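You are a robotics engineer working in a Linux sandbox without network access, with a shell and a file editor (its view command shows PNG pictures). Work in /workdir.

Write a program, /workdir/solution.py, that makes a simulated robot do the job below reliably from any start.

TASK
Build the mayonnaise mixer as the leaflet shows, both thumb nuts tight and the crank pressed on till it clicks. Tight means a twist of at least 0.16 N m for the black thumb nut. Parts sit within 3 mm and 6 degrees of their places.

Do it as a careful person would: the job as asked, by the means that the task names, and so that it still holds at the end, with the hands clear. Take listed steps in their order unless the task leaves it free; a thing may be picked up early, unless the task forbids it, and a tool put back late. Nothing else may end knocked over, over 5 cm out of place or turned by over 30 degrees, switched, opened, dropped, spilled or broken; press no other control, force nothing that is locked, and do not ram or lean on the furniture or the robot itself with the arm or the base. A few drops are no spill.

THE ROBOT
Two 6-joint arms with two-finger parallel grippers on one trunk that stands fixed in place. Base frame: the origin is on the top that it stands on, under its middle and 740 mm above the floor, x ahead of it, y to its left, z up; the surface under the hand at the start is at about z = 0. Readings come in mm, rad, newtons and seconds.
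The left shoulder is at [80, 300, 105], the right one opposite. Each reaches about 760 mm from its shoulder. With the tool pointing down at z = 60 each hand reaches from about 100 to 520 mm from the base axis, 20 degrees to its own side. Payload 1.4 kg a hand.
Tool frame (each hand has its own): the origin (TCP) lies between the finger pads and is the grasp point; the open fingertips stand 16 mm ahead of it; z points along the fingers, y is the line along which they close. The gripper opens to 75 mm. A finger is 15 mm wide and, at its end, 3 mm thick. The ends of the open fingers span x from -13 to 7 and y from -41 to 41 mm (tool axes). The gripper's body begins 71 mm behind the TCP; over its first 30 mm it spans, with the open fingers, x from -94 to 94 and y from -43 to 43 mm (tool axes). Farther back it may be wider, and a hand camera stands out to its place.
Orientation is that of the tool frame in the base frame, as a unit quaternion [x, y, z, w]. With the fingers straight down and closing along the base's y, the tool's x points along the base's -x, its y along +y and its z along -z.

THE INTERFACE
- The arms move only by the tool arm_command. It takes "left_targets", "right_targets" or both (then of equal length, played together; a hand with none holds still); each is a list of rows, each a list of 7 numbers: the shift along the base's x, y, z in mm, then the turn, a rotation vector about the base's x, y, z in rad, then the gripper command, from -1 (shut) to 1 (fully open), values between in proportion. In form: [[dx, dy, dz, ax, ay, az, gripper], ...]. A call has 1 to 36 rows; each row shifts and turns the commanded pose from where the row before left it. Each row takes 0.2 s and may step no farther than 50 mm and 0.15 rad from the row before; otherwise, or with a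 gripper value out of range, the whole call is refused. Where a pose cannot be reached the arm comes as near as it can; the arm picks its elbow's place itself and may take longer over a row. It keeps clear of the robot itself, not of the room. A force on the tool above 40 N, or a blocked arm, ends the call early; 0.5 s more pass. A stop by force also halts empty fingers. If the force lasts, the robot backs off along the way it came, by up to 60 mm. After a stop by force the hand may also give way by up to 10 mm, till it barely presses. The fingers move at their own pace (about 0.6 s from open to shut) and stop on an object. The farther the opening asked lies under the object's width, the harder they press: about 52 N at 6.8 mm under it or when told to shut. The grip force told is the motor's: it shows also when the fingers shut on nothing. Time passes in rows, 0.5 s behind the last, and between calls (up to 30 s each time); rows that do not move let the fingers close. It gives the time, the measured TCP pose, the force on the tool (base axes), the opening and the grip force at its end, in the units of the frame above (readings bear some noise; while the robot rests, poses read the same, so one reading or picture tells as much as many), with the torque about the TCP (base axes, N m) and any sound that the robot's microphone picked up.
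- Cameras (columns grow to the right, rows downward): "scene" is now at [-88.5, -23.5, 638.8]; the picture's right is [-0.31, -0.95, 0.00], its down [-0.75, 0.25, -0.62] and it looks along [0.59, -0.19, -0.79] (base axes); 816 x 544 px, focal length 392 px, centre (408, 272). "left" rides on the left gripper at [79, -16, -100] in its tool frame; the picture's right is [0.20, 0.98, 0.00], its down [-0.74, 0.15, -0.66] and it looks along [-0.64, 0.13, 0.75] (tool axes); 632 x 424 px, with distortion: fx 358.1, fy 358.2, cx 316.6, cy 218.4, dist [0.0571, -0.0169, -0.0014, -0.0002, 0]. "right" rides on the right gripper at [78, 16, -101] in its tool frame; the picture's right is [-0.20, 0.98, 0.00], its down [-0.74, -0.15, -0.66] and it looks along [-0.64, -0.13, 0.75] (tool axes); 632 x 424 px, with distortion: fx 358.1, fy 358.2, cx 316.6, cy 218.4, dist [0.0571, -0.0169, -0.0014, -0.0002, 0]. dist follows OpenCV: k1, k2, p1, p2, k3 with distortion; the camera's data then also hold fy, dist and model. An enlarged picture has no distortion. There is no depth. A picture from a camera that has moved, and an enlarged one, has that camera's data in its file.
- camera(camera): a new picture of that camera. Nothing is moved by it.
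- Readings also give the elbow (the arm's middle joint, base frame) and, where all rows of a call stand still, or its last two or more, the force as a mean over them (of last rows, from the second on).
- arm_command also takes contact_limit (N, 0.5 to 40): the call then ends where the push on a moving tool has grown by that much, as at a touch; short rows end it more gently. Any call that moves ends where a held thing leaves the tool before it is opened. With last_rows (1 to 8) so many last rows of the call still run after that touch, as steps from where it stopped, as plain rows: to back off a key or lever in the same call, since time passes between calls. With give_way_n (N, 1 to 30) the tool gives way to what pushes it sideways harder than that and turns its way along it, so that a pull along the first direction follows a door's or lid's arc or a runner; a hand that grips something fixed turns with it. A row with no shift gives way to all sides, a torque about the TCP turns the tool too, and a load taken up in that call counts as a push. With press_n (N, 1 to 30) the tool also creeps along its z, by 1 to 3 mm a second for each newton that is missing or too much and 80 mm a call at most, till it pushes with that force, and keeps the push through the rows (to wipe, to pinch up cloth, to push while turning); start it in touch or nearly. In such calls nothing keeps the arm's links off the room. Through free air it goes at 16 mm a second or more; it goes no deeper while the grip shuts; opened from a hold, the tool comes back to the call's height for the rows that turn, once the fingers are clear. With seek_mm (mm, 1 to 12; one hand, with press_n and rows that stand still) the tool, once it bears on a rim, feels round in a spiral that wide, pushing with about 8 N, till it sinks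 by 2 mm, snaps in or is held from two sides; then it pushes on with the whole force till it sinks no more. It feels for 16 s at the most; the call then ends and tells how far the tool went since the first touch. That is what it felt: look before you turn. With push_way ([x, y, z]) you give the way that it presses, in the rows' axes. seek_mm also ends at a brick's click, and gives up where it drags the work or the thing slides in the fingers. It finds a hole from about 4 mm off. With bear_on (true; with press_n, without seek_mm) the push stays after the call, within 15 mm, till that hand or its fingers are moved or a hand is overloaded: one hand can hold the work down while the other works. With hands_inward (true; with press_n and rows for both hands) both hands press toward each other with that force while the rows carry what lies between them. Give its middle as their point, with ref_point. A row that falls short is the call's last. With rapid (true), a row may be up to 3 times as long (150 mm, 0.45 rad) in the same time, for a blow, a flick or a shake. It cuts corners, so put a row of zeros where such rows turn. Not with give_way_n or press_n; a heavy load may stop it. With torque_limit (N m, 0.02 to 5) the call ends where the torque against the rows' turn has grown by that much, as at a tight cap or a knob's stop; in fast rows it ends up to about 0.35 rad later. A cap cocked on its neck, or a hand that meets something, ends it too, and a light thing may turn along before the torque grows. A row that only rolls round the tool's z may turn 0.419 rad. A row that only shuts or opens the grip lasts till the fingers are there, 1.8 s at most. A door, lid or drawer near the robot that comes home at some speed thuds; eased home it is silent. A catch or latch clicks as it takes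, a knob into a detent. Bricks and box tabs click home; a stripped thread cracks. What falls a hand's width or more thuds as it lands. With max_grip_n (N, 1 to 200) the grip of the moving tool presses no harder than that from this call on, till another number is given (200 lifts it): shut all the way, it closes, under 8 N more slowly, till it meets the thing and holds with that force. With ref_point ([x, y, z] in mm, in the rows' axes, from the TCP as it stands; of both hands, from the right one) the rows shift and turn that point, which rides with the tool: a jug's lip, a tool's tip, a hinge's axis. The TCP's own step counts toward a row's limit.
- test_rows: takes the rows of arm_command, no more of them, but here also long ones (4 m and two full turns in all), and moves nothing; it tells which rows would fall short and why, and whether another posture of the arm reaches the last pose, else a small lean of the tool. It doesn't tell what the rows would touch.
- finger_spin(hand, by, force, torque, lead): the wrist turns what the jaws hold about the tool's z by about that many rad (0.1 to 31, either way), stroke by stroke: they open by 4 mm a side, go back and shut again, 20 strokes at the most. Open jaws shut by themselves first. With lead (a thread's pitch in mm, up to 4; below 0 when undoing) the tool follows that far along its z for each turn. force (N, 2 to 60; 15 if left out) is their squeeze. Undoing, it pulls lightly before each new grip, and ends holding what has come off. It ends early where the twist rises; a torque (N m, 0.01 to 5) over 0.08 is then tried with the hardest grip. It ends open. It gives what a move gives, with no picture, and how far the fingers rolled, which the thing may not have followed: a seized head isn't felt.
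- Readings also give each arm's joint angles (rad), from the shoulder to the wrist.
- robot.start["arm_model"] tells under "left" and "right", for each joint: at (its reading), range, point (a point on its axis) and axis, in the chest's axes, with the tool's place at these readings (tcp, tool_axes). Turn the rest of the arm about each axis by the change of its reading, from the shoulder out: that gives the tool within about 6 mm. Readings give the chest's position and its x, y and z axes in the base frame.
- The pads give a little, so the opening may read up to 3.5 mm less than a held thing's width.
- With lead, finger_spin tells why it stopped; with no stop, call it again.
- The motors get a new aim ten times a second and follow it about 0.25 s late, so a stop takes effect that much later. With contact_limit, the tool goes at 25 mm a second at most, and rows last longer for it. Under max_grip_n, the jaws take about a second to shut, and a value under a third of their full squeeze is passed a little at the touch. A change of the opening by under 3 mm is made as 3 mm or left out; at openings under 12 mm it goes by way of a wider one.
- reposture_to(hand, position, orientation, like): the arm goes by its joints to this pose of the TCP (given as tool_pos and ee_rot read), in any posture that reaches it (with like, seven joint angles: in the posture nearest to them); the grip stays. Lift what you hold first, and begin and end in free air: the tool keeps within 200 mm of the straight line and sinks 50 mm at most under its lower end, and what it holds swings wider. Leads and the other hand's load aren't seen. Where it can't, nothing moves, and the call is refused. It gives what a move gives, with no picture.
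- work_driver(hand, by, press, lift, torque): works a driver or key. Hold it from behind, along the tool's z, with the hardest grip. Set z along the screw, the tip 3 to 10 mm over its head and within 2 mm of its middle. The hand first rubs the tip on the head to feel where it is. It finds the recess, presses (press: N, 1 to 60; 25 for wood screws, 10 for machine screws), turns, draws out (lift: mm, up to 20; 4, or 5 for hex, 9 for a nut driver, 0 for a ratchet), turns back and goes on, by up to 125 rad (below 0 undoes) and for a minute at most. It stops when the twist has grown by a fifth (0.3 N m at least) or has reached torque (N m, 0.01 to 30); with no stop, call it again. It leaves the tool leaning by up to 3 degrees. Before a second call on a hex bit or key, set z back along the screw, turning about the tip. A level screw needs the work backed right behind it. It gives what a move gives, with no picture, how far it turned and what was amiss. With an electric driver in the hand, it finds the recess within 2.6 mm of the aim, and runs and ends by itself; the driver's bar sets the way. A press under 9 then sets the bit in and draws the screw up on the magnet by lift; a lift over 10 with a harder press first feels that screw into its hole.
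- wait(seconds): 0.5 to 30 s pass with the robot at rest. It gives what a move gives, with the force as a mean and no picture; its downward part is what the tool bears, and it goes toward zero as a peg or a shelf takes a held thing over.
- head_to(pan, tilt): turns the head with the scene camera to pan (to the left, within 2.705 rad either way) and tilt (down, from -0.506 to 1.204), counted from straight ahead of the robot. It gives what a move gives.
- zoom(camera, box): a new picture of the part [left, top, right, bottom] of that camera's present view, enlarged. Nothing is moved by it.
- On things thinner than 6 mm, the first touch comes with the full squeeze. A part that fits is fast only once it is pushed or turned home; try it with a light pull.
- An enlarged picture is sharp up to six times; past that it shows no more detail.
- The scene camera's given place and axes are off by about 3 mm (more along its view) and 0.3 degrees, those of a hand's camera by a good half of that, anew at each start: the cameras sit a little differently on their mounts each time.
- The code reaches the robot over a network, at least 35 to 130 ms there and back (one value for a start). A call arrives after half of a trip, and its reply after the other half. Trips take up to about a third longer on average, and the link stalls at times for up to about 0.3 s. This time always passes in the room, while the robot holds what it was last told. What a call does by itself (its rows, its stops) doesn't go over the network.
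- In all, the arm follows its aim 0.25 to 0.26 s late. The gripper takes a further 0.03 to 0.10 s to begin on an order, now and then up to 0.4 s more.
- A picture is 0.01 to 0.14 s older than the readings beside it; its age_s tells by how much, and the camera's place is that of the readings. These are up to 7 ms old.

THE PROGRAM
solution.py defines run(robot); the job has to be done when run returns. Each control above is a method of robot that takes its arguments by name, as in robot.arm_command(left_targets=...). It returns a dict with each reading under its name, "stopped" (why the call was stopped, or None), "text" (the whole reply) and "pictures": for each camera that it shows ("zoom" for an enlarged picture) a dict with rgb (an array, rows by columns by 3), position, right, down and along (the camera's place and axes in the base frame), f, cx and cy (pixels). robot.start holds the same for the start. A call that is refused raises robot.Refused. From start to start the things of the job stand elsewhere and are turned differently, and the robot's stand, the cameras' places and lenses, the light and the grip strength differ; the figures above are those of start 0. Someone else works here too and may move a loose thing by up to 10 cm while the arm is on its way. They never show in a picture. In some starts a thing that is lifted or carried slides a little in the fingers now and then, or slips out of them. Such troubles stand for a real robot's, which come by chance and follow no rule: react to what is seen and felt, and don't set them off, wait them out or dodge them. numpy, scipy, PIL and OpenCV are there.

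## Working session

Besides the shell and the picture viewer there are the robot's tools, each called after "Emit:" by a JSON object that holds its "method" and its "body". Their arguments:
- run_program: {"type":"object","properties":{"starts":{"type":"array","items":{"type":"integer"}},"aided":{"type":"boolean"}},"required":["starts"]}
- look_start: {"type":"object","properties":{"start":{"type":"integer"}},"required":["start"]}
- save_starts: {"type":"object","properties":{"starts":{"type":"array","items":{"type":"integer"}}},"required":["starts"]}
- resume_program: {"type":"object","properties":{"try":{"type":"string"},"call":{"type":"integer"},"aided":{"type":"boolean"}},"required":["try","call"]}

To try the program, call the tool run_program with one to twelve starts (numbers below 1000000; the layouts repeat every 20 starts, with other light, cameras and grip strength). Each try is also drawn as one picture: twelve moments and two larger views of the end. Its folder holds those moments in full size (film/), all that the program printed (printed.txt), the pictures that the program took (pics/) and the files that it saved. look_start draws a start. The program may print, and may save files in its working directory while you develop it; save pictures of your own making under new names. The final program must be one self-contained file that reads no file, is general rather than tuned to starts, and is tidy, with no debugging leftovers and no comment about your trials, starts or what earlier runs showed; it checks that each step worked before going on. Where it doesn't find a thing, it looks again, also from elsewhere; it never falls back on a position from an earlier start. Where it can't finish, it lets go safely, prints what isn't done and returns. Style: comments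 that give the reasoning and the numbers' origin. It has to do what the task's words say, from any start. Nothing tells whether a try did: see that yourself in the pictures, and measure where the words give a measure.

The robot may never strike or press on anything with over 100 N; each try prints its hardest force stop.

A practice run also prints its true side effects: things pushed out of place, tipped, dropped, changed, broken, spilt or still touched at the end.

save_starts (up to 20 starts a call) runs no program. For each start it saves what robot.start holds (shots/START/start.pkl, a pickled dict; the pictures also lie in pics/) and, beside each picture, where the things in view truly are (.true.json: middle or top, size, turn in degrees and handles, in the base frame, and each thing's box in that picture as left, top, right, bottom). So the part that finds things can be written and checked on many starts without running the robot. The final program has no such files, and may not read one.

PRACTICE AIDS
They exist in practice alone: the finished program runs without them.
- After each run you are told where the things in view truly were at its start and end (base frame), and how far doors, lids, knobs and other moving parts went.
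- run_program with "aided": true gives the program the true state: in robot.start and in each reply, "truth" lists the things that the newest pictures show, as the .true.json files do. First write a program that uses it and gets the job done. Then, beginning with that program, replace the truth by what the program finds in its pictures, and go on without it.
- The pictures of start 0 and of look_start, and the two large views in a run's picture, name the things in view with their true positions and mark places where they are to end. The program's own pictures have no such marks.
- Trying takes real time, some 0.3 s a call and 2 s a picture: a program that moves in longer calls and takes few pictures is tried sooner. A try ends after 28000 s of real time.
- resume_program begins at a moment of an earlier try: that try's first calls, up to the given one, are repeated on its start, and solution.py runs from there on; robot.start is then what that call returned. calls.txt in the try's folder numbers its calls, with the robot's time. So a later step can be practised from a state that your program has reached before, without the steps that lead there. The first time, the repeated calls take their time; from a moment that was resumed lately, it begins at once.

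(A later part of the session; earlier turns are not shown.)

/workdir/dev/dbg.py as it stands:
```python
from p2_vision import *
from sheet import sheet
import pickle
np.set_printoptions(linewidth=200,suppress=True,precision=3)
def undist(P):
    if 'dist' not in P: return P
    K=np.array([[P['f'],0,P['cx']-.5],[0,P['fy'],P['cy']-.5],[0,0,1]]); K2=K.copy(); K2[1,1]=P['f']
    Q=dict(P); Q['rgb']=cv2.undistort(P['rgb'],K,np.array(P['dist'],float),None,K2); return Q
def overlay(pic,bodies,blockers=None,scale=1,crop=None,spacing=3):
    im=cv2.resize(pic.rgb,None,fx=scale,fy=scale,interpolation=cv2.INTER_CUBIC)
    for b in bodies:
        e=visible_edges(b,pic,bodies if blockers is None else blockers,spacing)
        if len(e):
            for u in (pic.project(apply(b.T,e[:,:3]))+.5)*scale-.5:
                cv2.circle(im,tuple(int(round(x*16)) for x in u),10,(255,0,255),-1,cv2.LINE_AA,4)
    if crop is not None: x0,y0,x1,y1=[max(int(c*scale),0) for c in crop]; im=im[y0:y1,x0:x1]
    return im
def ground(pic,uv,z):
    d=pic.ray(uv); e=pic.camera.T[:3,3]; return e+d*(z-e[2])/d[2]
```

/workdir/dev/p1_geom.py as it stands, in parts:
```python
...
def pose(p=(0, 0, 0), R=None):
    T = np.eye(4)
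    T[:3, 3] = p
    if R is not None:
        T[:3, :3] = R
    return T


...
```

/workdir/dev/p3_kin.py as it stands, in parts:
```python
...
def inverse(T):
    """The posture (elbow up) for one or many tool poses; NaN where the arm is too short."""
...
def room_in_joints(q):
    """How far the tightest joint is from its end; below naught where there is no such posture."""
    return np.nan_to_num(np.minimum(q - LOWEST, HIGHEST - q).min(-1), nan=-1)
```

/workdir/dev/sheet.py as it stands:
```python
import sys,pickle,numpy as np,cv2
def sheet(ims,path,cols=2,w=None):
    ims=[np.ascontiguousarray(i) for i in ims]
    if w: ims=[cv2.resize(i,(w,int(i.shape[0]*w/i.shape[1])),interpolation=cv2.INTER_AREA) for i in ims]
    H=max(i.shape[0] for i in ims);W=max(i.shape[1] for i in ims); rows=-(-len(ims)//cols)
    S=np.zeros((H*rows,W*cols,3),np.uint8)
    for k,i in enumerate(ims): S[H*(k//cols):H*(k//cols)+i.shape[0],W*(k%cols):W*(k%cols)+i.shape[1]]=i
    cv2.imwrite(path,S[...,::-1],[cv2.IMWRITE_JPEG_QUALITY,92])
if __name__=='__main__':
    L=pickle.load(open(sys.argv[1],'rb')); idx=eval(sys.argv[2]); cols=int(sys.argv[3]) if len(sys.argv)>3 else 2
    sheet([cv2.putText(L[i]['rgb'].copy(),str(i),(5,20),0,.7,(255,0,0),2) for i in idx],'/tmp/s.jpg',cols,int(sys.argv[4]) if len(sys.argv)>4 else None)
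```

View /tmp/s.jpg

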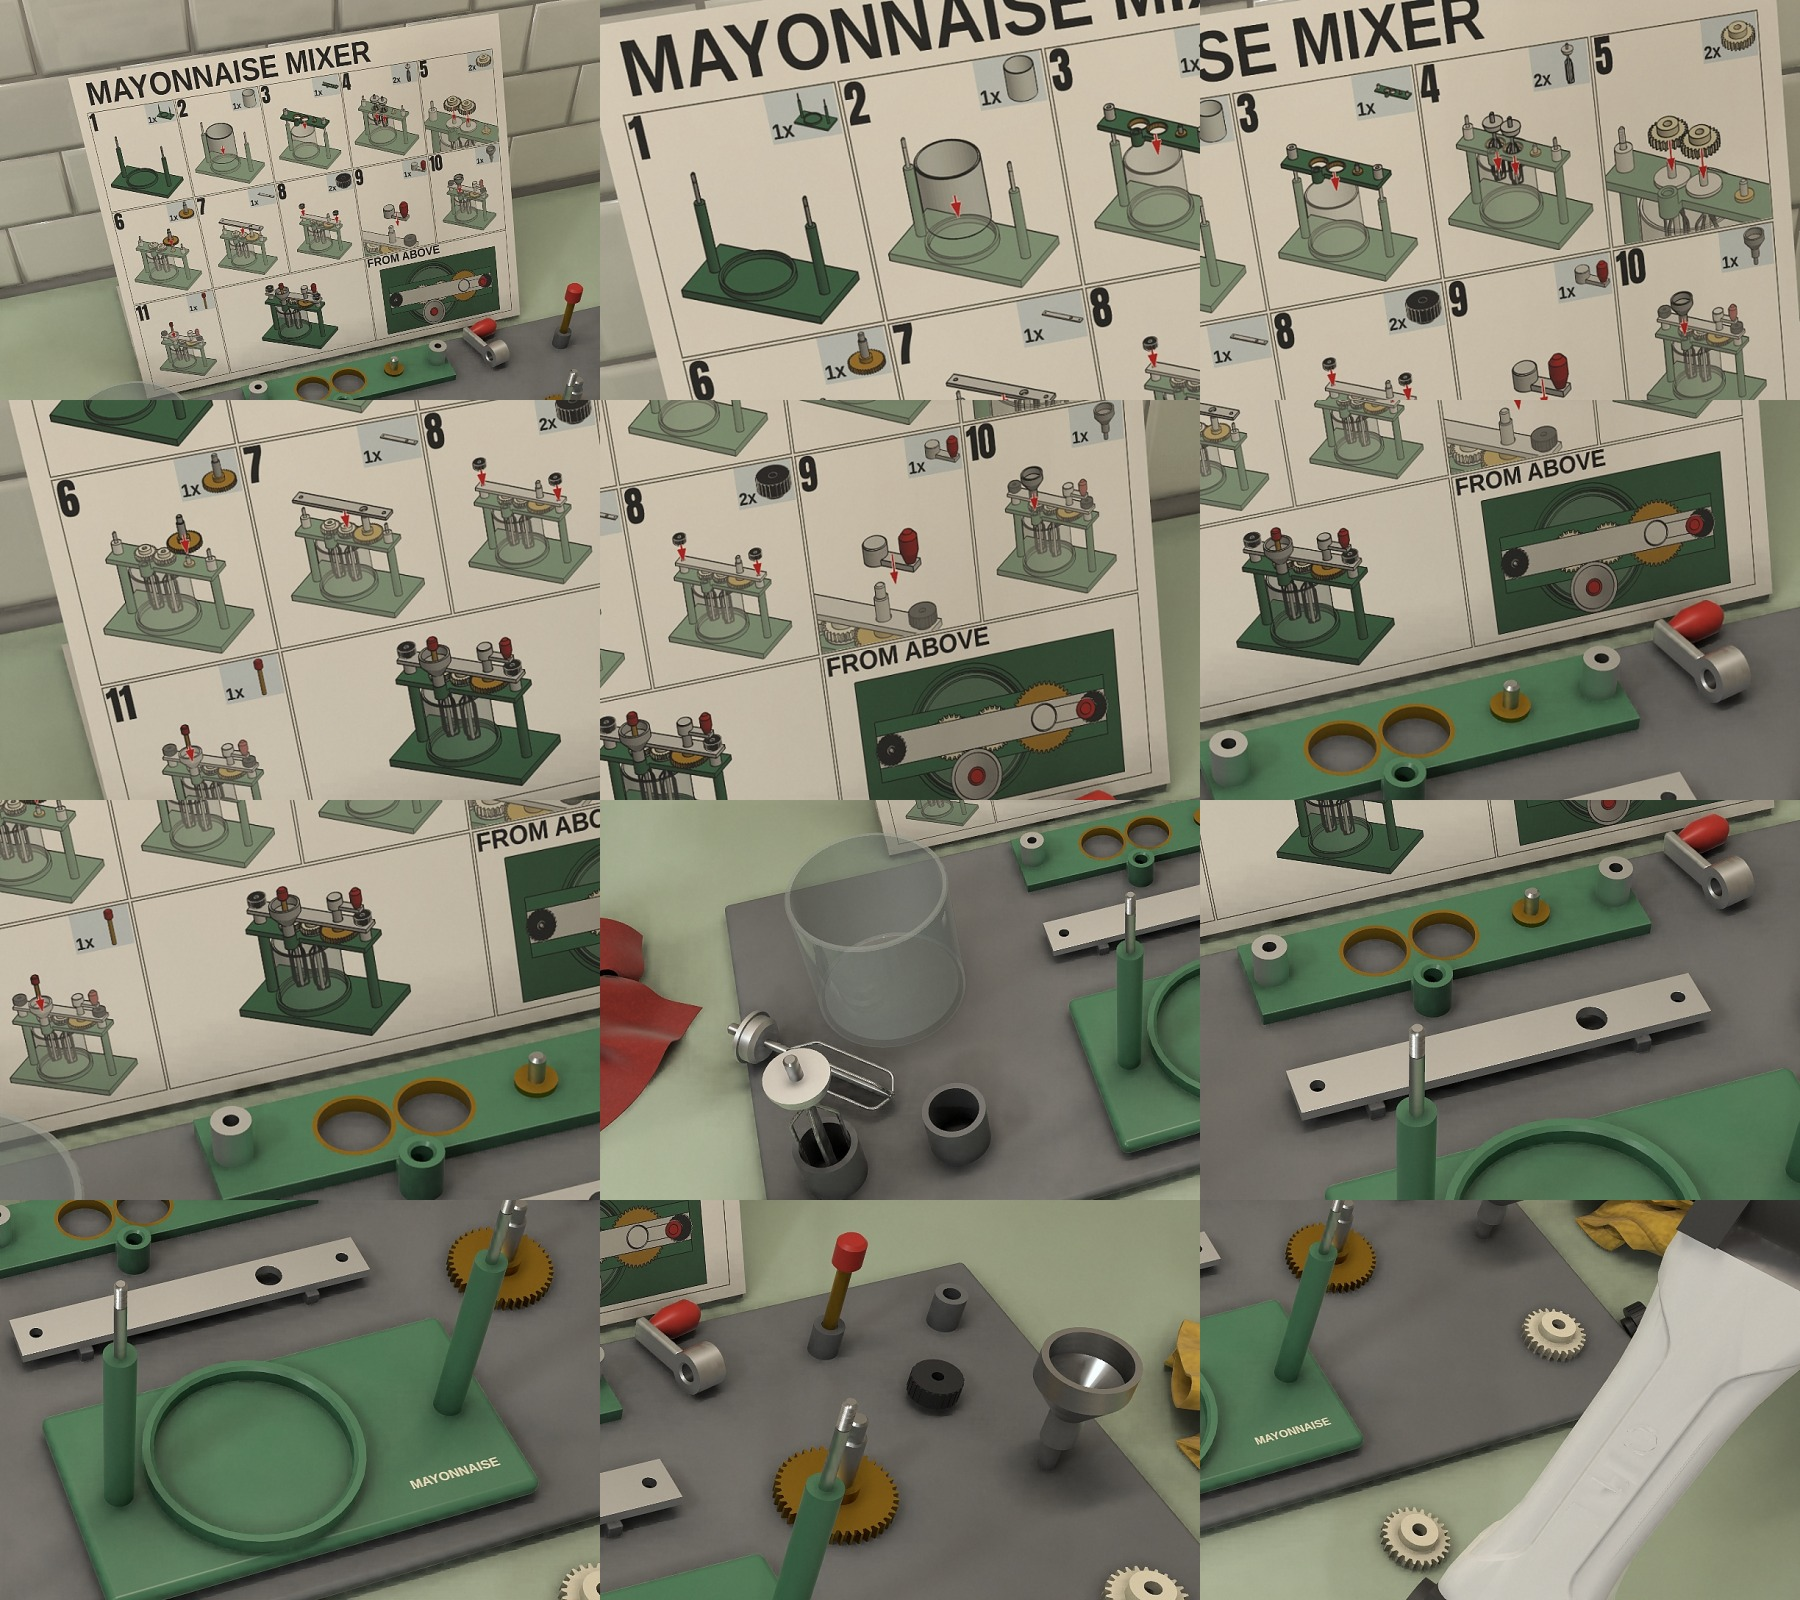

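View /tmp/s2.jpg

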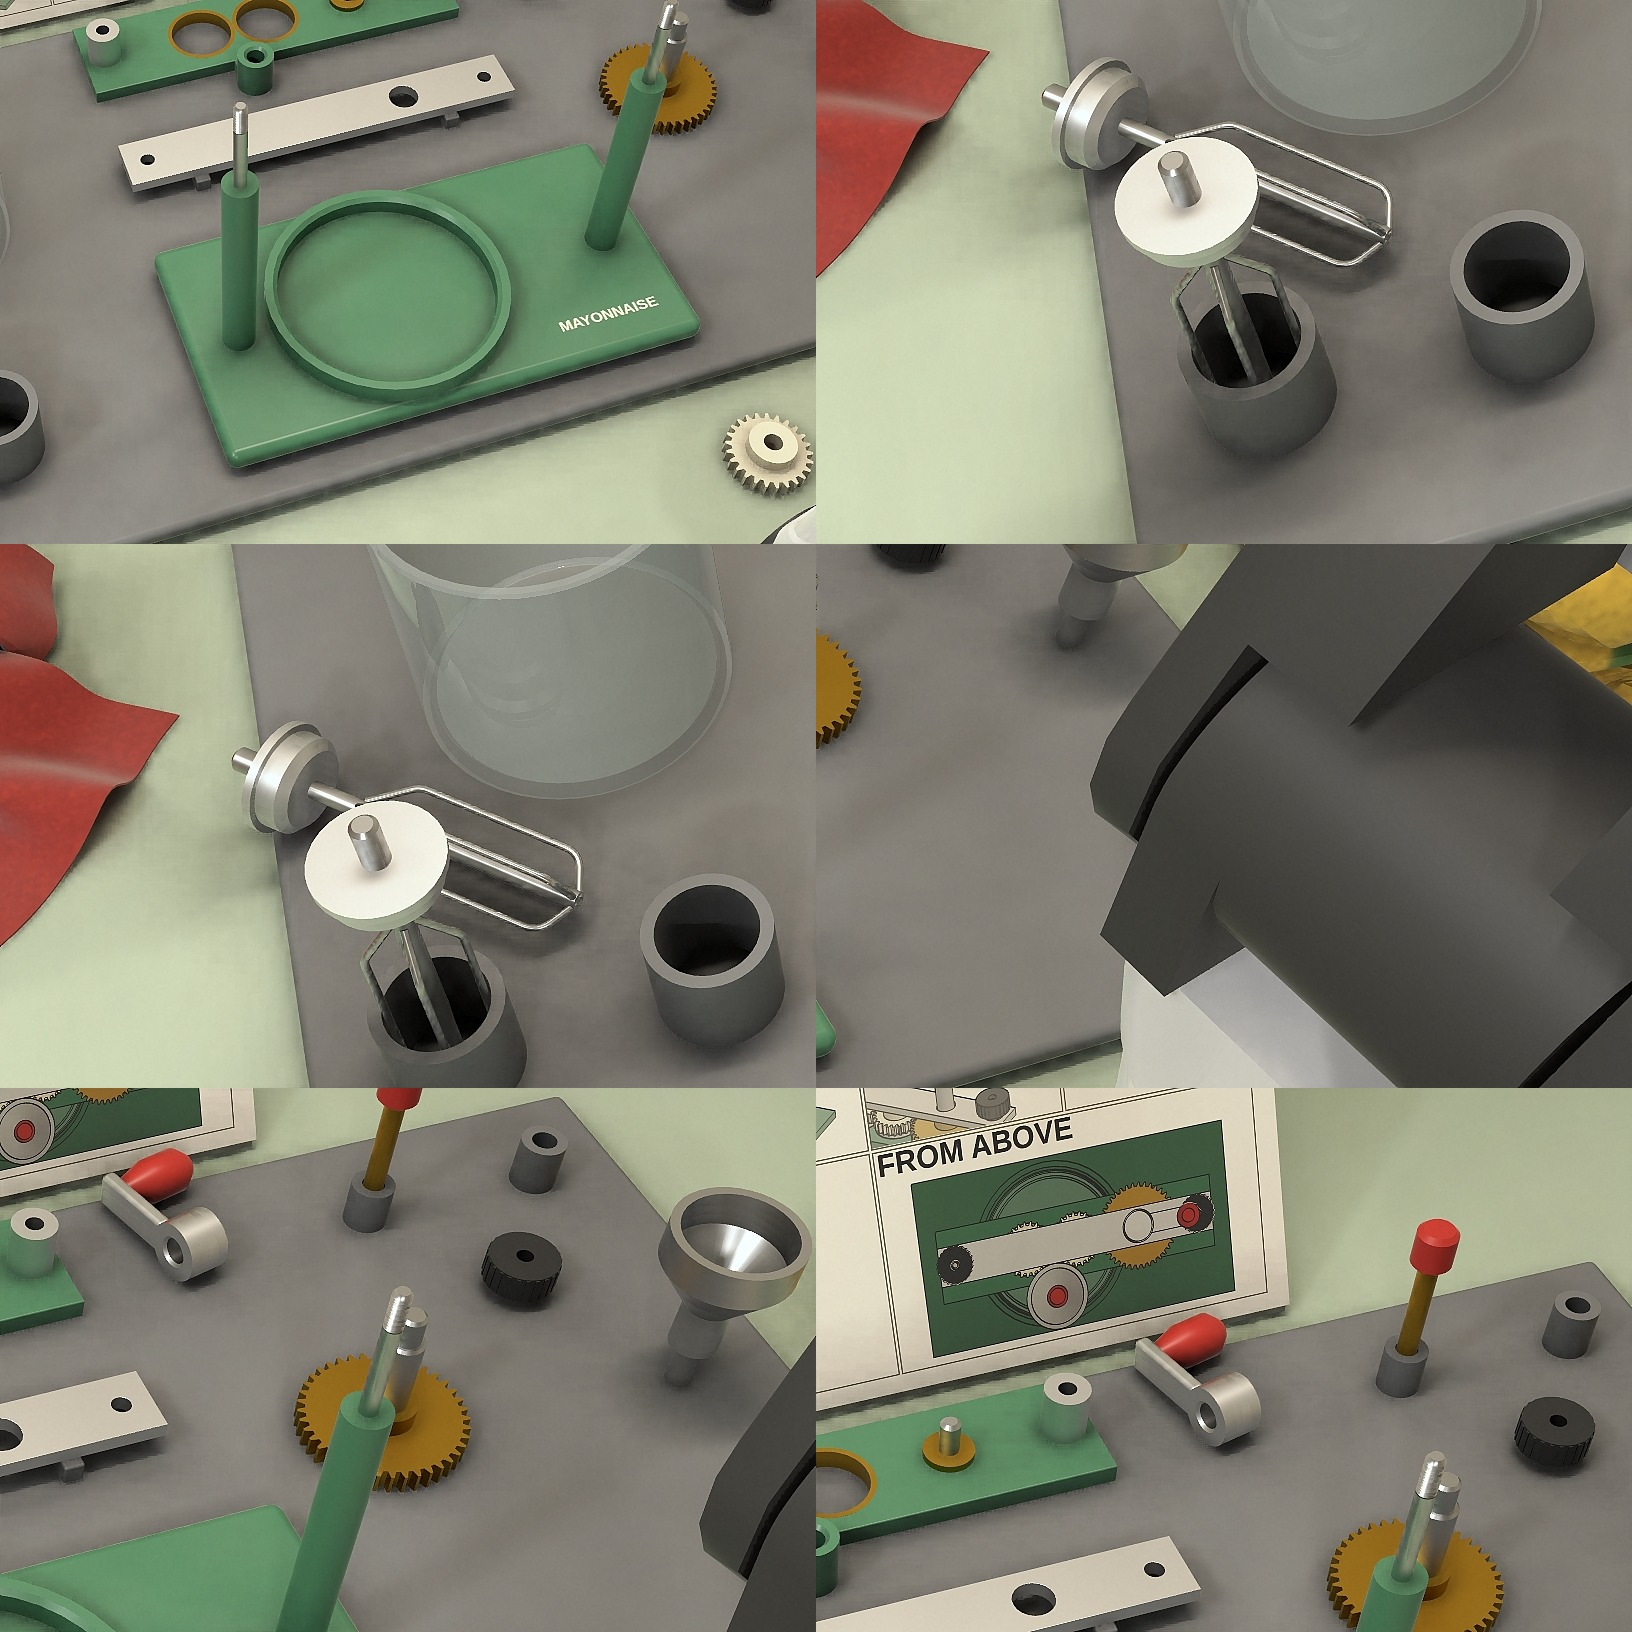

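```bash
cd /workdir/dev; python - <<'E'
import json,glob,pickle
T=json.load(open('../shots/0/pics/000_scene.true.json'))
T=T if isinstance(T,list) else T.get('things',T)
for t in T: print({k:v for k,v in t.items() if k not in('box',)})
for s in range(20):
    T=json.load(open(f'../shots/{s}/pics/000_scene.true.json')); T=T if isinstance(T,list) else T.get('things',T)
    print(s,[(t['name'].split()[-1][:5],[round(c) for c in t['centre']],round(t.get('yaw',0)),round(t.get('tilt',0))) for t in T if t['name'] in('mixer crank','oil funnel','wire beater','large gear')])
E
```

```text
{'name': 'mixer jar', 'centre': [424.0, -22.0, 65.0], 'size': [104.0, 104.0, 105.0], 'yaw': 27.0, 'tilt': 0, 'foot_top_z': [12.0, 117.0]}
{'name': 'mixer bridge', 'centre': [499.0, -245.0, 26.0], 'size': [214.0, 74.0, 28.0], 'yaw': -90.0, 'tilt': 0, 'foot_top_z': [12.0, 40.0]}
{'name': 'wire beater', 'centre': [290.0, 40.0, 76.0], 'size': [37.0, 36.0, 127.0], 'yaw': -90.0, 'tilt': 0, 'foot_top_z': [12.0, 139.0]}
{'name': 'small gear', 'centre': [285.0, -541.0, 19.0], 'size': [34.0, 34.0, 15.0], 'yaw': -51.0, 'tilt': 0, 'foot_top_z': [12.0, 27.0]}
{'name': 'wire beater', 'centre': [368.0, 41.0, 29.0], 'size': [37.0, 36.0, 127.0], 'yaw': -43.0, 'tilt': 88, 'foot_top_z': [4.0, 54.0]}
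{'name': 'small gear', 'centre': [180.0, -378.0, 7.0], 'size': [34.0, 34.0, 15.0], 'yaw': -60.0, 'tilt': 0, 'foot_top_z': [0.0, 15.0]}
{'name': 'large gear', 'centre': [396.0, -432.0, 41.0], 'size': [57.0, 57.0, 58.0], 'yaw': 38.0, 'tilt': 0, 'foot_top_z': [12.0, 70.0]}
{'name': 'gear strap', 'centre': [425.0, -245.0, 23.0], 'size': [214.0, 28.0, 6.0], 'yaw': -90.0, 'tilt': 0, 'foot_top_z': [20.0, 26.0]}
{'name': 'oil funnel', 'centre': [384.0, -549.0, 49.0], 'size': [48.0, 48.0, 73.0], 'yaw': 66.0, 'tilt': 0, 'foot_top_z': [12.0, 85.0]}
{'name': 'drip pin', 'centre': [500.0, -480.0, 50.0], 'size': [16.0, 16.0, 76.0], 'yaw': -90.0, 'tilt': 0, 'foot_top_z': [12.0, 88.0]}
{'name': 'black thumb nut', 'centre': [277.0, -605.0, 13.0], 'size': [27.0, 26.0, 16.0], 'yaw': 117.0, 'tilt': 59, 'foot_top_z': [-6.0, 31.0]}
{'name': 'black thumb nut', 'centre': [447.0, -517.0, 20.0], 'size': [27.0, 26.0, 16.0], 'yaw': -174.0, 'tilt': 0, 'foot_top_z': [12.0, 28.0]}
{'name': 'mixer crank', 'centre': [517.0, -407.0, 23.0], 'size': [61.0, 23.0, 37.0], 'yaw': 12.0, 'tilt': 89, 'foot_top_z': [8.0, 37.0]}
{'name': 'red napkin', 'centre': [481.0, 226.0, 18.0], 'corners': [[355.0, 229.0, 2.0], [459.0, 111.0, 1.0], [558.0, 227.0, 19.0], [422.0, 334.0, 2.0]], 'top_z': 52.0, 'own_corners': [[499.0, 219.0, 8.0], [533.0, 145.0, 10.0], [459.0, 111.0, 1.0], [379.0, 328.0, 1.0]], 'lies_open': 0.33}
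{'name': 'blue peg tin', 'centre': [270.0, 290.0, 15.0], 'size': [90.0, 120.0, 30.0], 'yaw': -90.0, 'tilt': 0, 'foot_top_z': [0.0, 30.0]}
{'name': 'clothes peg', 'centre': [260.0, 195.0, 6.0], 'size': [16.0, 72.0, 11.0], 'yaw': -90.0, 'tilt': 0, 'foot_top_z': [0.0, 11.0]}
0 [('beate', [290, 40, 76], -90, 0), ('beate', [368, 41, 29], -43, 88), ('gear', [396, -432, 41], 38, 0), ('funne', [384, -549, 49], 66, 0), ('crank', [517, -407, 23], 12, 89)]
1 [('beate', [369, 5, 76], 94, 0), ('beate', [412, -95, 76], 10, 0), ('gear', [350, -440, 41], -90, 0), ('funne', [446, -522, 49], 116, 0), ('crank', [435, -423, 23], 157, 89)]
2 [('beate', [340, 35, 76], -121, 0), ('beate', [290, -40, 76], -90, 0), ('gear', [356, -462, 41], 8, 0), ('funne', [446, -539, 49], 19, 0), ('crank', [488, -416, 23], 53, 89)]
3 [('beate', [290, 40, 76], -90, 0), ('beate', [485, -96, 76], 31, 0), ('gear', [497, -410, 41], 131, 0), ('funne', [435, -518, 49], 32, 0), ('crank', [339, -489, 23], -76, 89)]
4 [('beate', [290, 40, 76], -90, 0), ('beate', [290, -40, 76], -90, 0), ('gear', [364, -429, 41], 174, 0), ('funne', [484, -552, 49], 149, 0), ('crank', [477, -416, 23], -140, 89)]
5 [('beate', [290, 40, 76], -90, 0), ('beate', [290, -40, 76], -90, 0), ('gear', [341, -420, 41], -100, 0), ('funne', [412, -564, 49], -18, 0), ('crank', [444, -446, 23], -99, 89)]
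6 [('beate', [354, 15, 76], 109, 0), ('beate', [290, -40, 76], -90, 0), ('gear', [350, -440, 41], -90, 0), ('funne', [532, -561, 49], -63, 0), ('crank', [493, -380, 23], -161, 89)]
7 [('beate', [351, -17, 76], -58, 0), ('beate', [351, -86, 76], 97, 0), ('gear', [349, -461, 41], -139, 0), ('funne', [515, -540, 49], -179, 0), ('crank', [445, -493, 23], 42, 89)]
8 [('beate', [290, 40, 76], -90, 0), ('beate', [322, -29, 76], 30, 0), ('gear', [378, -450, 41], -45, 0), ('funne', [445, -540, 49], 110, 0), ('crank', [494, -399, 23], -133, 89)]
9 [('beate', [352, -98, 76], 11, 0), ('beate', [276, -13, 76], 168, 0), ('gear', [300, -440, 41], -90, 0), ('funne', [454, -394, 49], 174, 0), ('crank', [382, -476, 23], 37, 89)]
10 [('beate', [290, 40, 76], -90, 0), ('beate', [350, -54, 76], 84, 0), ('gear', [350, -440, 41], -90, 0), ('funne', [468, -400, 49], -136, 0), ('crank', [430, -539, 23], -106, 89)]
11 [('beate', [290, 40, 76], -90, 0), ('beate', [471, -101, 76], -115, 0), ('gear', [336, -421, 41], 169, 0), ('funne', [332, -518, 49], 11, 0), ('crank', [420, -450, 23], 93, 89)]
12 [('beate', [360, -76, 76], 98, 0), ('beate', [293, -5, 76], 71, 0), ('gear', [366, -485, 41], -162, 0), ('funne', [500, -555, 49], -90, 0), ('crank', [424, -391, 23], -161, 89)]
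13 [('beate', [345, 54, 76], 28, 0), ('beate', [354, -20, 76], 153, 0), ('gear', [348, -499, 41], 89, 0), ('funne', [470, -543, 49], 53, 0), ('crank', [438, -450, 23], -109, 89)]
14 [('beate', [323, 21, 76], 163, 0), ('beate', [290, -40, 76], -90, 0), ('gear', [350, -440, 41], -90, 0), ('funne', [406, -556, 49], -9, 0), ('crank', [444, -408, 23], -113, 89)]
15 [('beate', [290, 40, 76], -90, 0), ('beate', [290, -40, 76], -90, 0), ('gear', [393, -435, 41], 79, 0), ('funne', [513, -557, 49], -36, 0), ('crank', [404, -514, 23], -20, 89)]
16 [('beate', [290, 40, 76], -90, 0), ('beate', [290, -40, 76], -90, 0), ('gear', [346, -469, 41], -94, 0), ('funne', [455, -543, 49], 169, 0), ('crank', [503, -406, 23], 52, 89)]
17 [('beate', [290, 40, 76], -90, 0), ('beate', [290, -40, 76], -90, 0), ('gear', [409, -430, 41], 167, 0), ('funne', [500, -555, 49], -90, 0), ('crank', [413, -513, 23], 86, 89)]
18 [('beate', [365, 28, 76], 60, 0), ('beate', [290, -40, 76], -90, 0), ('gear', [369, -454, 41], 158, 0), ('funne', [500, -555, 49], -90, 0), ('crank', [459, -453, 23], 75, 89)]
19 [('beate', [290, 40, 76], -90, 0), ('beate', [461, -83, 76], -178, 0), ('gear', [355, -489, 41], -136, 0), ('funne', [442, -498, 49], -171, 0), ('crank', [456, -428, 23], -35, 89)]
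```

```bash
cd /workdir/dev; python - <<'E'
from sheet import *
ims=[]
for s in range(1,13):
    im=cv2.imread(f'../shots/{s}/pics/000_scene.png')[...,::-1]; ims.append(cv2.putText(im.copy(),str(s),(5,25),0,.9,(255,0,0),2))
sheet(ims,'/tmp/s.jpg',3,640)
E
```

```text
(no output)
```

View /tmp/s.jpg

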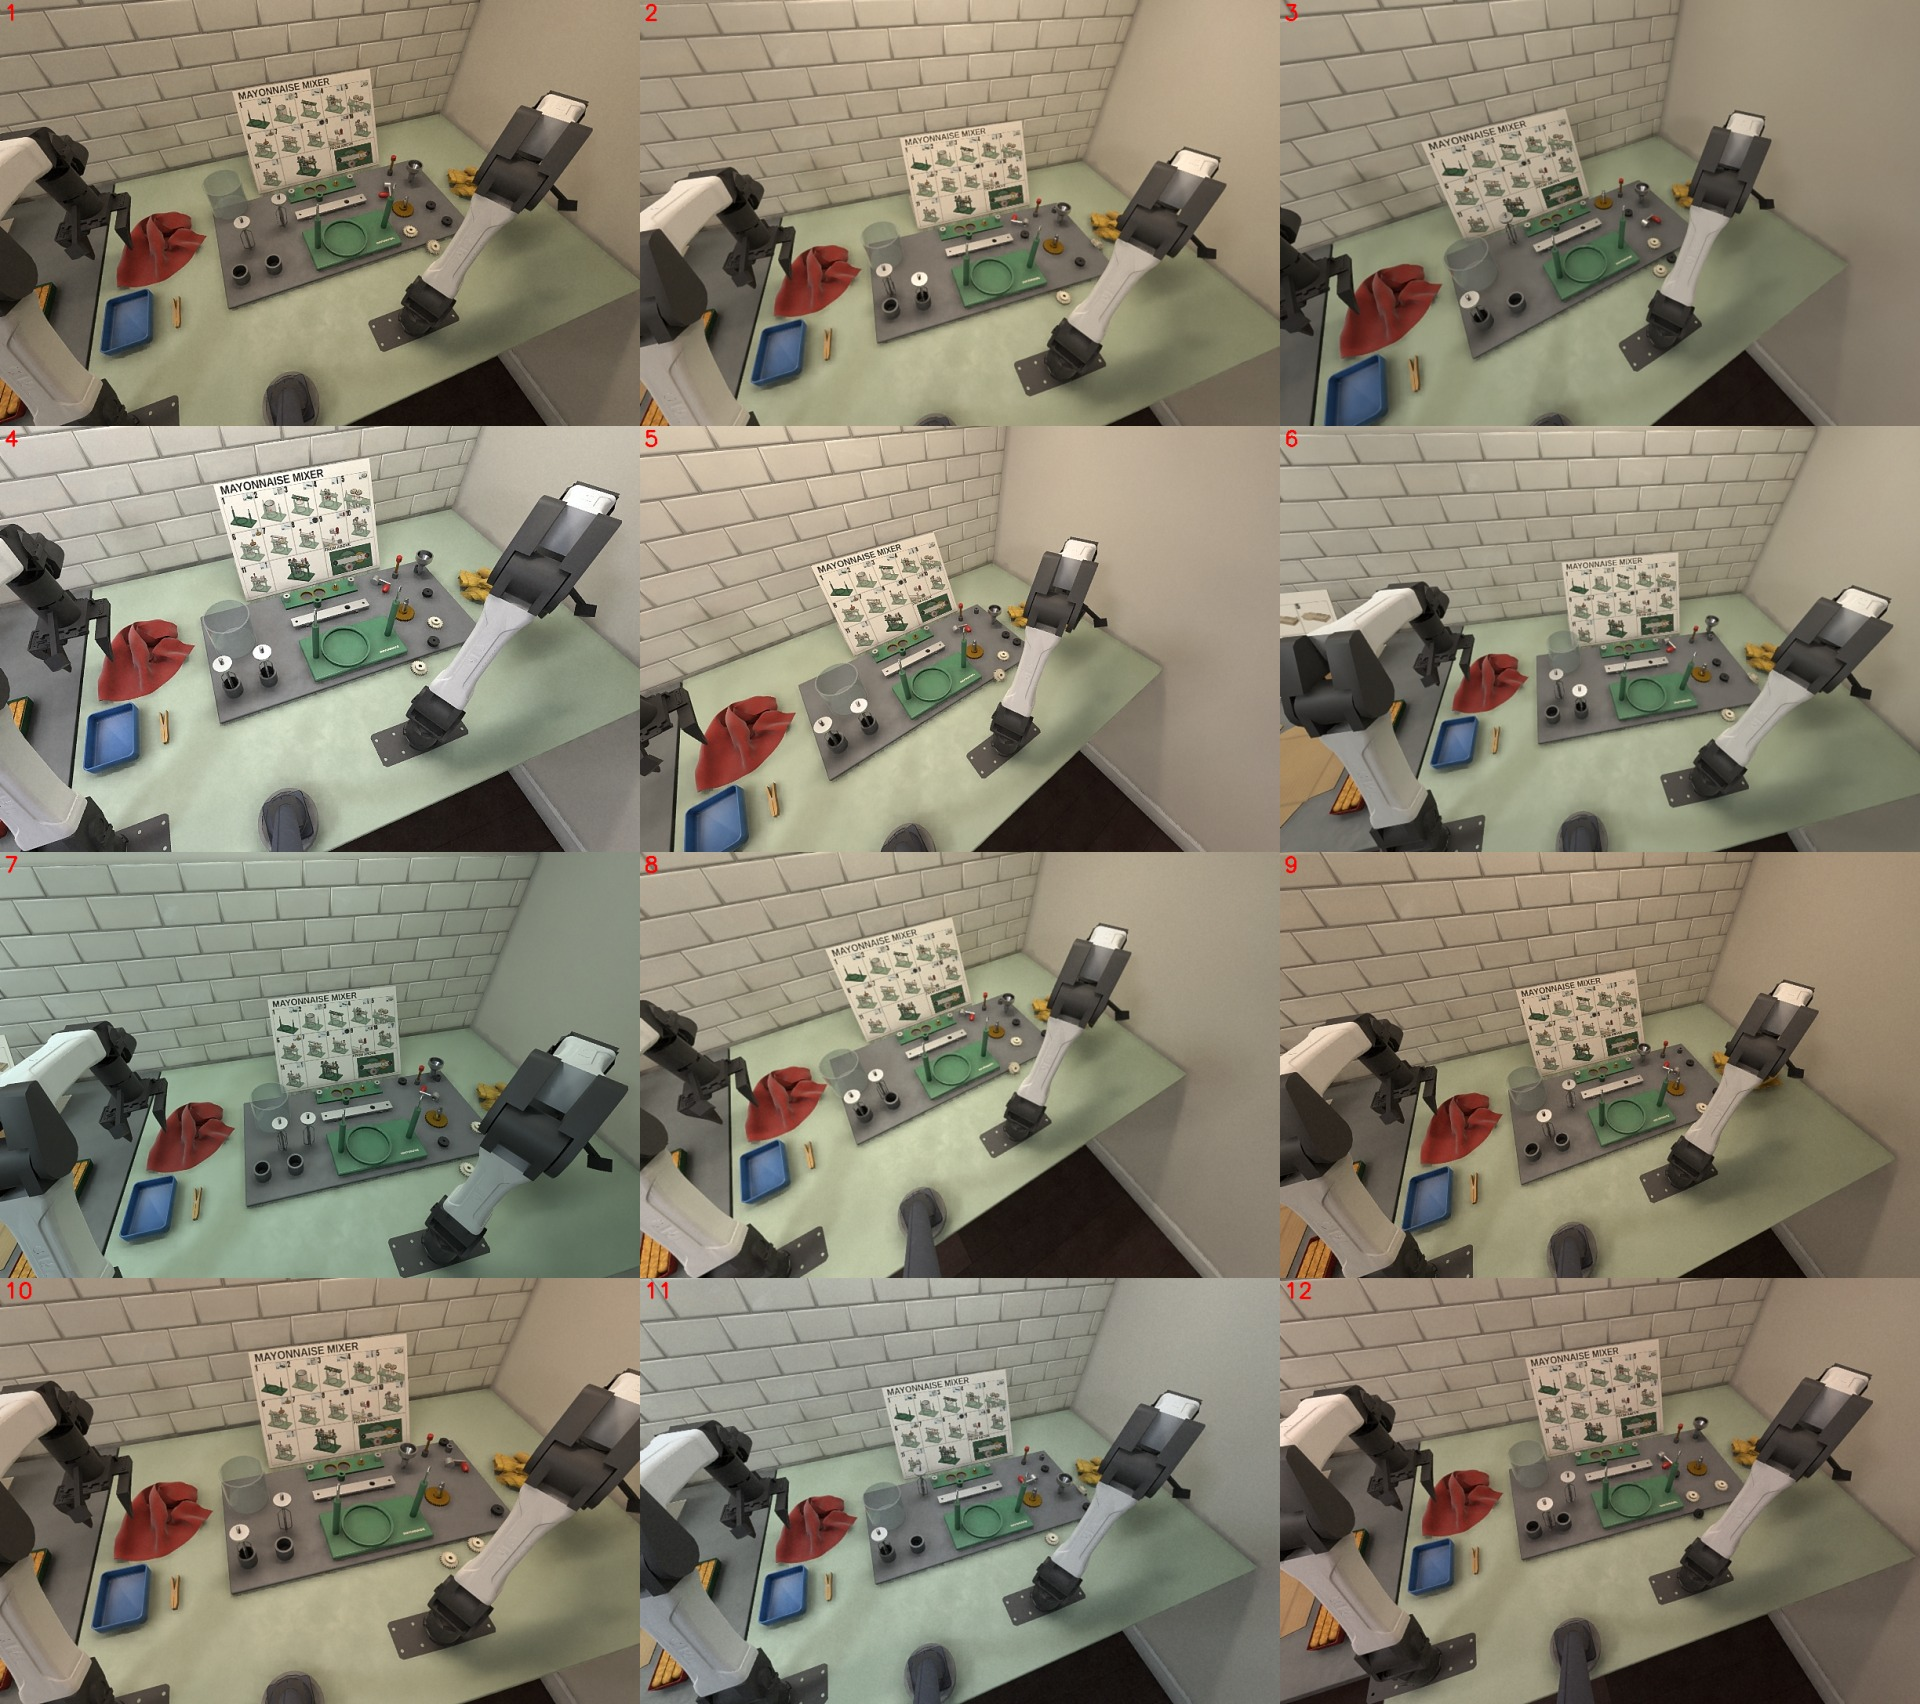

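```bash
cd /workdir/dev; cat > /tmp/f1.py <<'E'
import sys; sys.path.insert(0,'/workdir/dev')
from p3_kin import *
np.set_printoptions(linewidth=200,suppress=True,precision=2)
D=np.diag([-1.,1,-1])
def tool(p,az,lean): 
    R=rot(Z*deg(az))@rot(-Y*deg(lean))@D
    return pose(np.array(p)-R@[0,0,10],R)   # pad point 10 mm ahead of the TCP
print('strap: best joint room, pad at z=214/218')
for sx,sy in ((305,-255),(255,-255),(320,-240),(305,-275)):
  for off in (0,20,40,60):
    out=[]
    for z in (214,218):
      best=max((room_in_joints(inverse(tool((sx,sy+off,z),az,l))),az,l) for az in(90,-90) for l in range(-60,61,5)); out.append((round(best[0],3),)+best[1:])
    print(sx,sy,off,out)
print('crank: joint room by azimuth and lean, pad at z=228')
for sx in (305,255):
  print('   ',list(range(-120,121,20)))
  for l in (45,55,65,75,85,95):
    print(sx,l,np.array([room_in_joints(inverse(tool((sx,-303,228),az,l))) for az in range(-120,121,20)]))
  for l in (-45,-65,-85):
    print(sx,l,np.array([room_in_joints(inverse(tool((sx,-303,228),az,l))) for az in range(-120,121,20)]))
print(inverse(tool((305,-303,228),0,85)),inverse(tool((305,-303,228),0,60)))
print('nut: min room over stroke of +-s about mid azimuth, pad z=197')
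for sx in (305,255):
 for y in (-160,-350):
  for l in (5,10,15,20,25,30):
    r=np.array([room_in_joints(inverse(tool((sx,y,197),az,l))) for az in range(-150,151,10)])
    ok=np.arange(-150,151,10)[r>.04]; print(sx,y,l,ok)
E
python /tmp/f1.py
```

```text
strap: best joint room, pad at z=214/218
305 -255 0 [(np.float64(-0.155), -90, -15), (np.float64(-0.172), -90, -15)]
305 -255 20 [(np.float64(-0.127), -90, -25), (np.float64(-0.143), -90, -25)]
305 -255 40 [(np.float64(-0.088), -90, -30), (np.float64(-0.104), -90, -30)]
305 -255 60 [(np.float64(-0.036), -90, -40), (np.float64(-0.052), -90, -40)]
255 -255 0 [(np.float64(-0.172), 90, 15), (np.float64(-0.188), 90, 15)]
255 -255 20 [(np.float64(-0.142), 90, 20), (np.float64(-0.158), 90, 20)]
255 -255 40 [(np.float64(-0.1), 90, 25), (np.float64(-0.116), 90, 25)]
255 -255 60 [(np.float64(-0.046), 90, 35), (np.float64(-0.061), 90, 35)]
320 -240 0 [(np.float64(-0.13), -90, -25), (np.float64(-0.146), -90, -25)]
320 -240 20 [(np.float64(-0.092), -90, -30), (np.float64(-0.109), -90, -30)]
320 -240 40 [(np.float64(-0.042), -90, -40), (np.float64(-0.058), -90, -40)]
320 -240 60 [(np.float64(0.023), -90, -45), (np.float64(0.007), -90, -45)]
305 -275 0 [(np.float64(-0.173), -90, -10), (np.float64(-0.189), -90, -10)]
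305 -275 20 [(np.float64(-0.155), -90, -15), (np.float64(-0.172), -90, -15)]
305 -275 40 [(np.float64(-0.127), -90, -25), (np.float64(-0.143), -90, -25)]
305 -275 60 [(np.float64(-0.088), -90, -30), (np.float64(-0.104), -90, -30)]
crank: joint room by azimuth and lean, pad at z=228
    [-120, -100, -80, -60, -40, -20, 0, 20, 40, 60, 80, 100, 120]
305 45 [-0.78 -0.59 -0.34 -0.02  0.28  0.47  0.53  0.46  0.26 -0.05 -0.36 -0.61 -0.79]
305 55 [-0.9  -0.72 -0.45 -0.06  0.37  0.64  0.71  0.63  0.35 -0.09 -0.47 -0.73 -0.91]
305 65 [-1.01 -0.84 -0.6  -0.15  0.47  0.71  0.61  0.72  0.43 -0.2  -0.62 -0.86 -1.02]
305 75 [-1.11 -0.96 -0.77 -0.37  0.29  0.57  0.45  0.59  0.27 -0.42 -0.79 -0.97 -1.12]
305 85 [-1.19 -1.07 -0.95 -0.77  0.11  0.44  0.29  0.44  0.09 -0.79 -0.96 -1.08 -1.2 ]
305 95 [-1.96 -2.05 -2.1  -2.06 -0.24  0.22  0.14  0.21 -0.59 -2.07 -2.1  -2.04 -1.95]
305 -45 [-0.07 -0.29 -0.48 -0.64 -0.79 -0.92 -0.97 -0.91 -0.78 -0.63 -0.46 -0.27 -0.06]
305 -65 [-0.14 -0.42 -0.62 -0.79 -0.94 -1.06 -1.12 -1.06 -0.93 -0.78 -0.61 -0.41 -0.12]
305 -85 [-0.47 -0.65 -0.79 -0.92 -1.03 -1.12 -1.15 -1.11 -1.02 -0.91 -0.78 -0.64 -0.44]
    [-120, -100, -80, -60, -40, -20, 0, 20, 40, 60, 80, 100, 120]
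255 45 [-0.74 -0.61 -0.43 -0.17  0.11  0.33  0.41  0.32  0.09 -0.2  -0.45 -0.63 -0.75]
255 55 [-0.85 -0.73 -0.55 -0.28  0.1   0.44  0.55  0.42  0.07 -0.31 -0.57 -0.74 -0.86]
255 65 [-0.94 -0.83 -0.69 -0.45  0.02  0.53  0.43  0.5  -0.04 -0.48 -0.71 -0.84 -0.95]
255 75 [-1.02 -0.93 -0.83 -0.67 -0.22  0.42  0.25  0.38 -0.3  -0.69 -0.84 -0.94 -1.03]
255 85 [-1.08 -1.01 -0.96 -0.88 -0.74  0.18  0.06  0.14 -0.77 -0.89 -0.96 -1.02 -1.09]
255 95 [-2.07 -2.13 -2.17 -2.17 -2.05  0.04 -0.14 -0.07 -2.07 -2.17 -2.17 -2.13 -2.07]
255 -45 [-0.24 -0.36 -0.48 -0.58 -0.67 -0.73 -0.75 -0.72 -0.66 -0.57 -0.47 -0.35 -0.23]
255 -65 [-0.35 -0.48 -0.59 -0.7  -0.79 -0.85 -0.87 -0.85 -0.78 -0.69 -0.58 -0.46 -0.33]
255 -85 [-0.52 -0.62 -0.71 -0.8  -0.88 -0.93 -0.94 -0.92 -0.87 -0.79 -0.7  -0.61 -0.52]
[-0.04 -1.25  2.63  0.27  1.53 -0.  ] [-0.03 -0.84  2.2   0.74  1.55 -0.01]
nut: min room over stroke of +-s about mid azimuth, pad z=197
305 -160 5 []
305 -160 10 [20 30 40]
305 -160 15 [-20 -10   0  10  20  30  40  50  60  70]
305 -160 20 [-20 -10   0  10  20  30  40  50  60  70  80]
305 -160 25 [-30 -20 -10   0  10  20  30  40  50  60  70  80  90]
305 -160 30 [-30 -20 -10   0  10  20  30  40  50  60  70  80  90]
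305 -350 5 []
305 -350 10 [-20 -10   0]
305 -350 15 [-60 -50 -40 -30 -20 -10   0  10  20  30]
305 -350 20 [-60 -50 -40 -30 -20 -10   0  10  20  30  40]
305 -350 25 [-70 -60 -50 -40 -30 -20 -10   0  10  20  30  40  50]
305 -350 30 [-70 -60 -50 -40 -30 -20 -10   0  10  20  30  40  50]
255 -160 5 []
255 -160 10 [30 40 50]
255 -160 15 [-10   0  10  20  30  40  50  60  70  80]
255 -160 20 [-20 -10   0  10  20  30  40  50  60  70  80  90]
255 -160 25 [-20 -10   0  10  20  30  40  50  60  70  80  90]
255 -160 30 [-20 -10   0  10  20  30  40  50  60  70  80  90]
255 -350 5 []
255 -350 10 []
255 -350 15 [-50 -40 -30 -20 -10   0  10  20]
255 -350 20 [-60 -50 -40 -30 -20 -10   0  10  20  30]
255 -350 25 [-60 -50 -40 -30 -20 -10   0  10  20  30]
255 -350 30 [-60 -50 -40 -30 -20 -10   0  10  20  30  40]
```

```bash
cd /workdir/dev; python - <<'E'
from dbg import *
L=pickle.load(open('/workdir/runs/005_start0/log.pkl','rb'))
M=pickle.load(open('/workdir/runs/007_start4/log.pkl','rb'))
st=pickle.load(open('../shots/3/start.pkl','rb'))
sheet([undist(L[i])['rgb'] for i in (17,27,31)]+[undist(st['pictures']['left'])['rgb']]+[M[i]['rgb'] for i in (30,31,33,34)],'/tmp/s.jpg',2,760)
print(st.keys())
print(st['arm_model']['left'])
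E
```

```text
dict_keys(['stopped', 'text', 'time_s', 'left_tool_pos', 'left_ee_rot', 'left_ft_force', 'left_torque', 'left_opening', 'left_finger_force', 'left_joint angles', 'left_elbow', 'right_tool_pos', 'right_ee_rot', 'right_ft_force', 'right_torque', 'right_opening', 'right_finger_force', 'right_joint angles', 'right_elbow', 'chest position', 'chest axes', 'head pan, tilt', 'pictures', 'arm_model'])
{'at': [0.01187, 0.43389, 0.0, 1.36816, 1.34129, 1.54881, 0.01833], 'range': [[-2.58309, 3.01942], [-1.53589, 2.05949], [0.0, 0.0], [0.03491, 3.05433], [-1.53589, 1.53589], [0.03491, 3.10669], [-2.05949, 2.05949]], 'point': [[60.0, 300.0, -40.9], [80.0, 299.7, 0.0], [80.0, 299.7, 0.0], [191.0, 298.4, 239.6], [443.2, 295.5, 241.8], [482.6, 295.0, 167.8], [443.0, 294.7, 132.5]], 'axis': [[0.0, 0.0, -1.0], [0.0118, 0.9999, 0.0], [0.0, 0.0, 0.0], [0.0118, 0.9999, 0.0], [0.0118, 0.9999, 0.0], [0.9999, -0.0118, -0.0018], [0.0021, 0.0219, 0.9998]], 'slides': [False, False, False, False, False, False, False], 'tcp': [398.7, 291.5, 1.7], 'tool_axes': [[-1.0, -0.0066, 0.0022], [-0.0066, 0.9997, -0.0219], [-0.0021, -0.0219, -0.9998]]}
```

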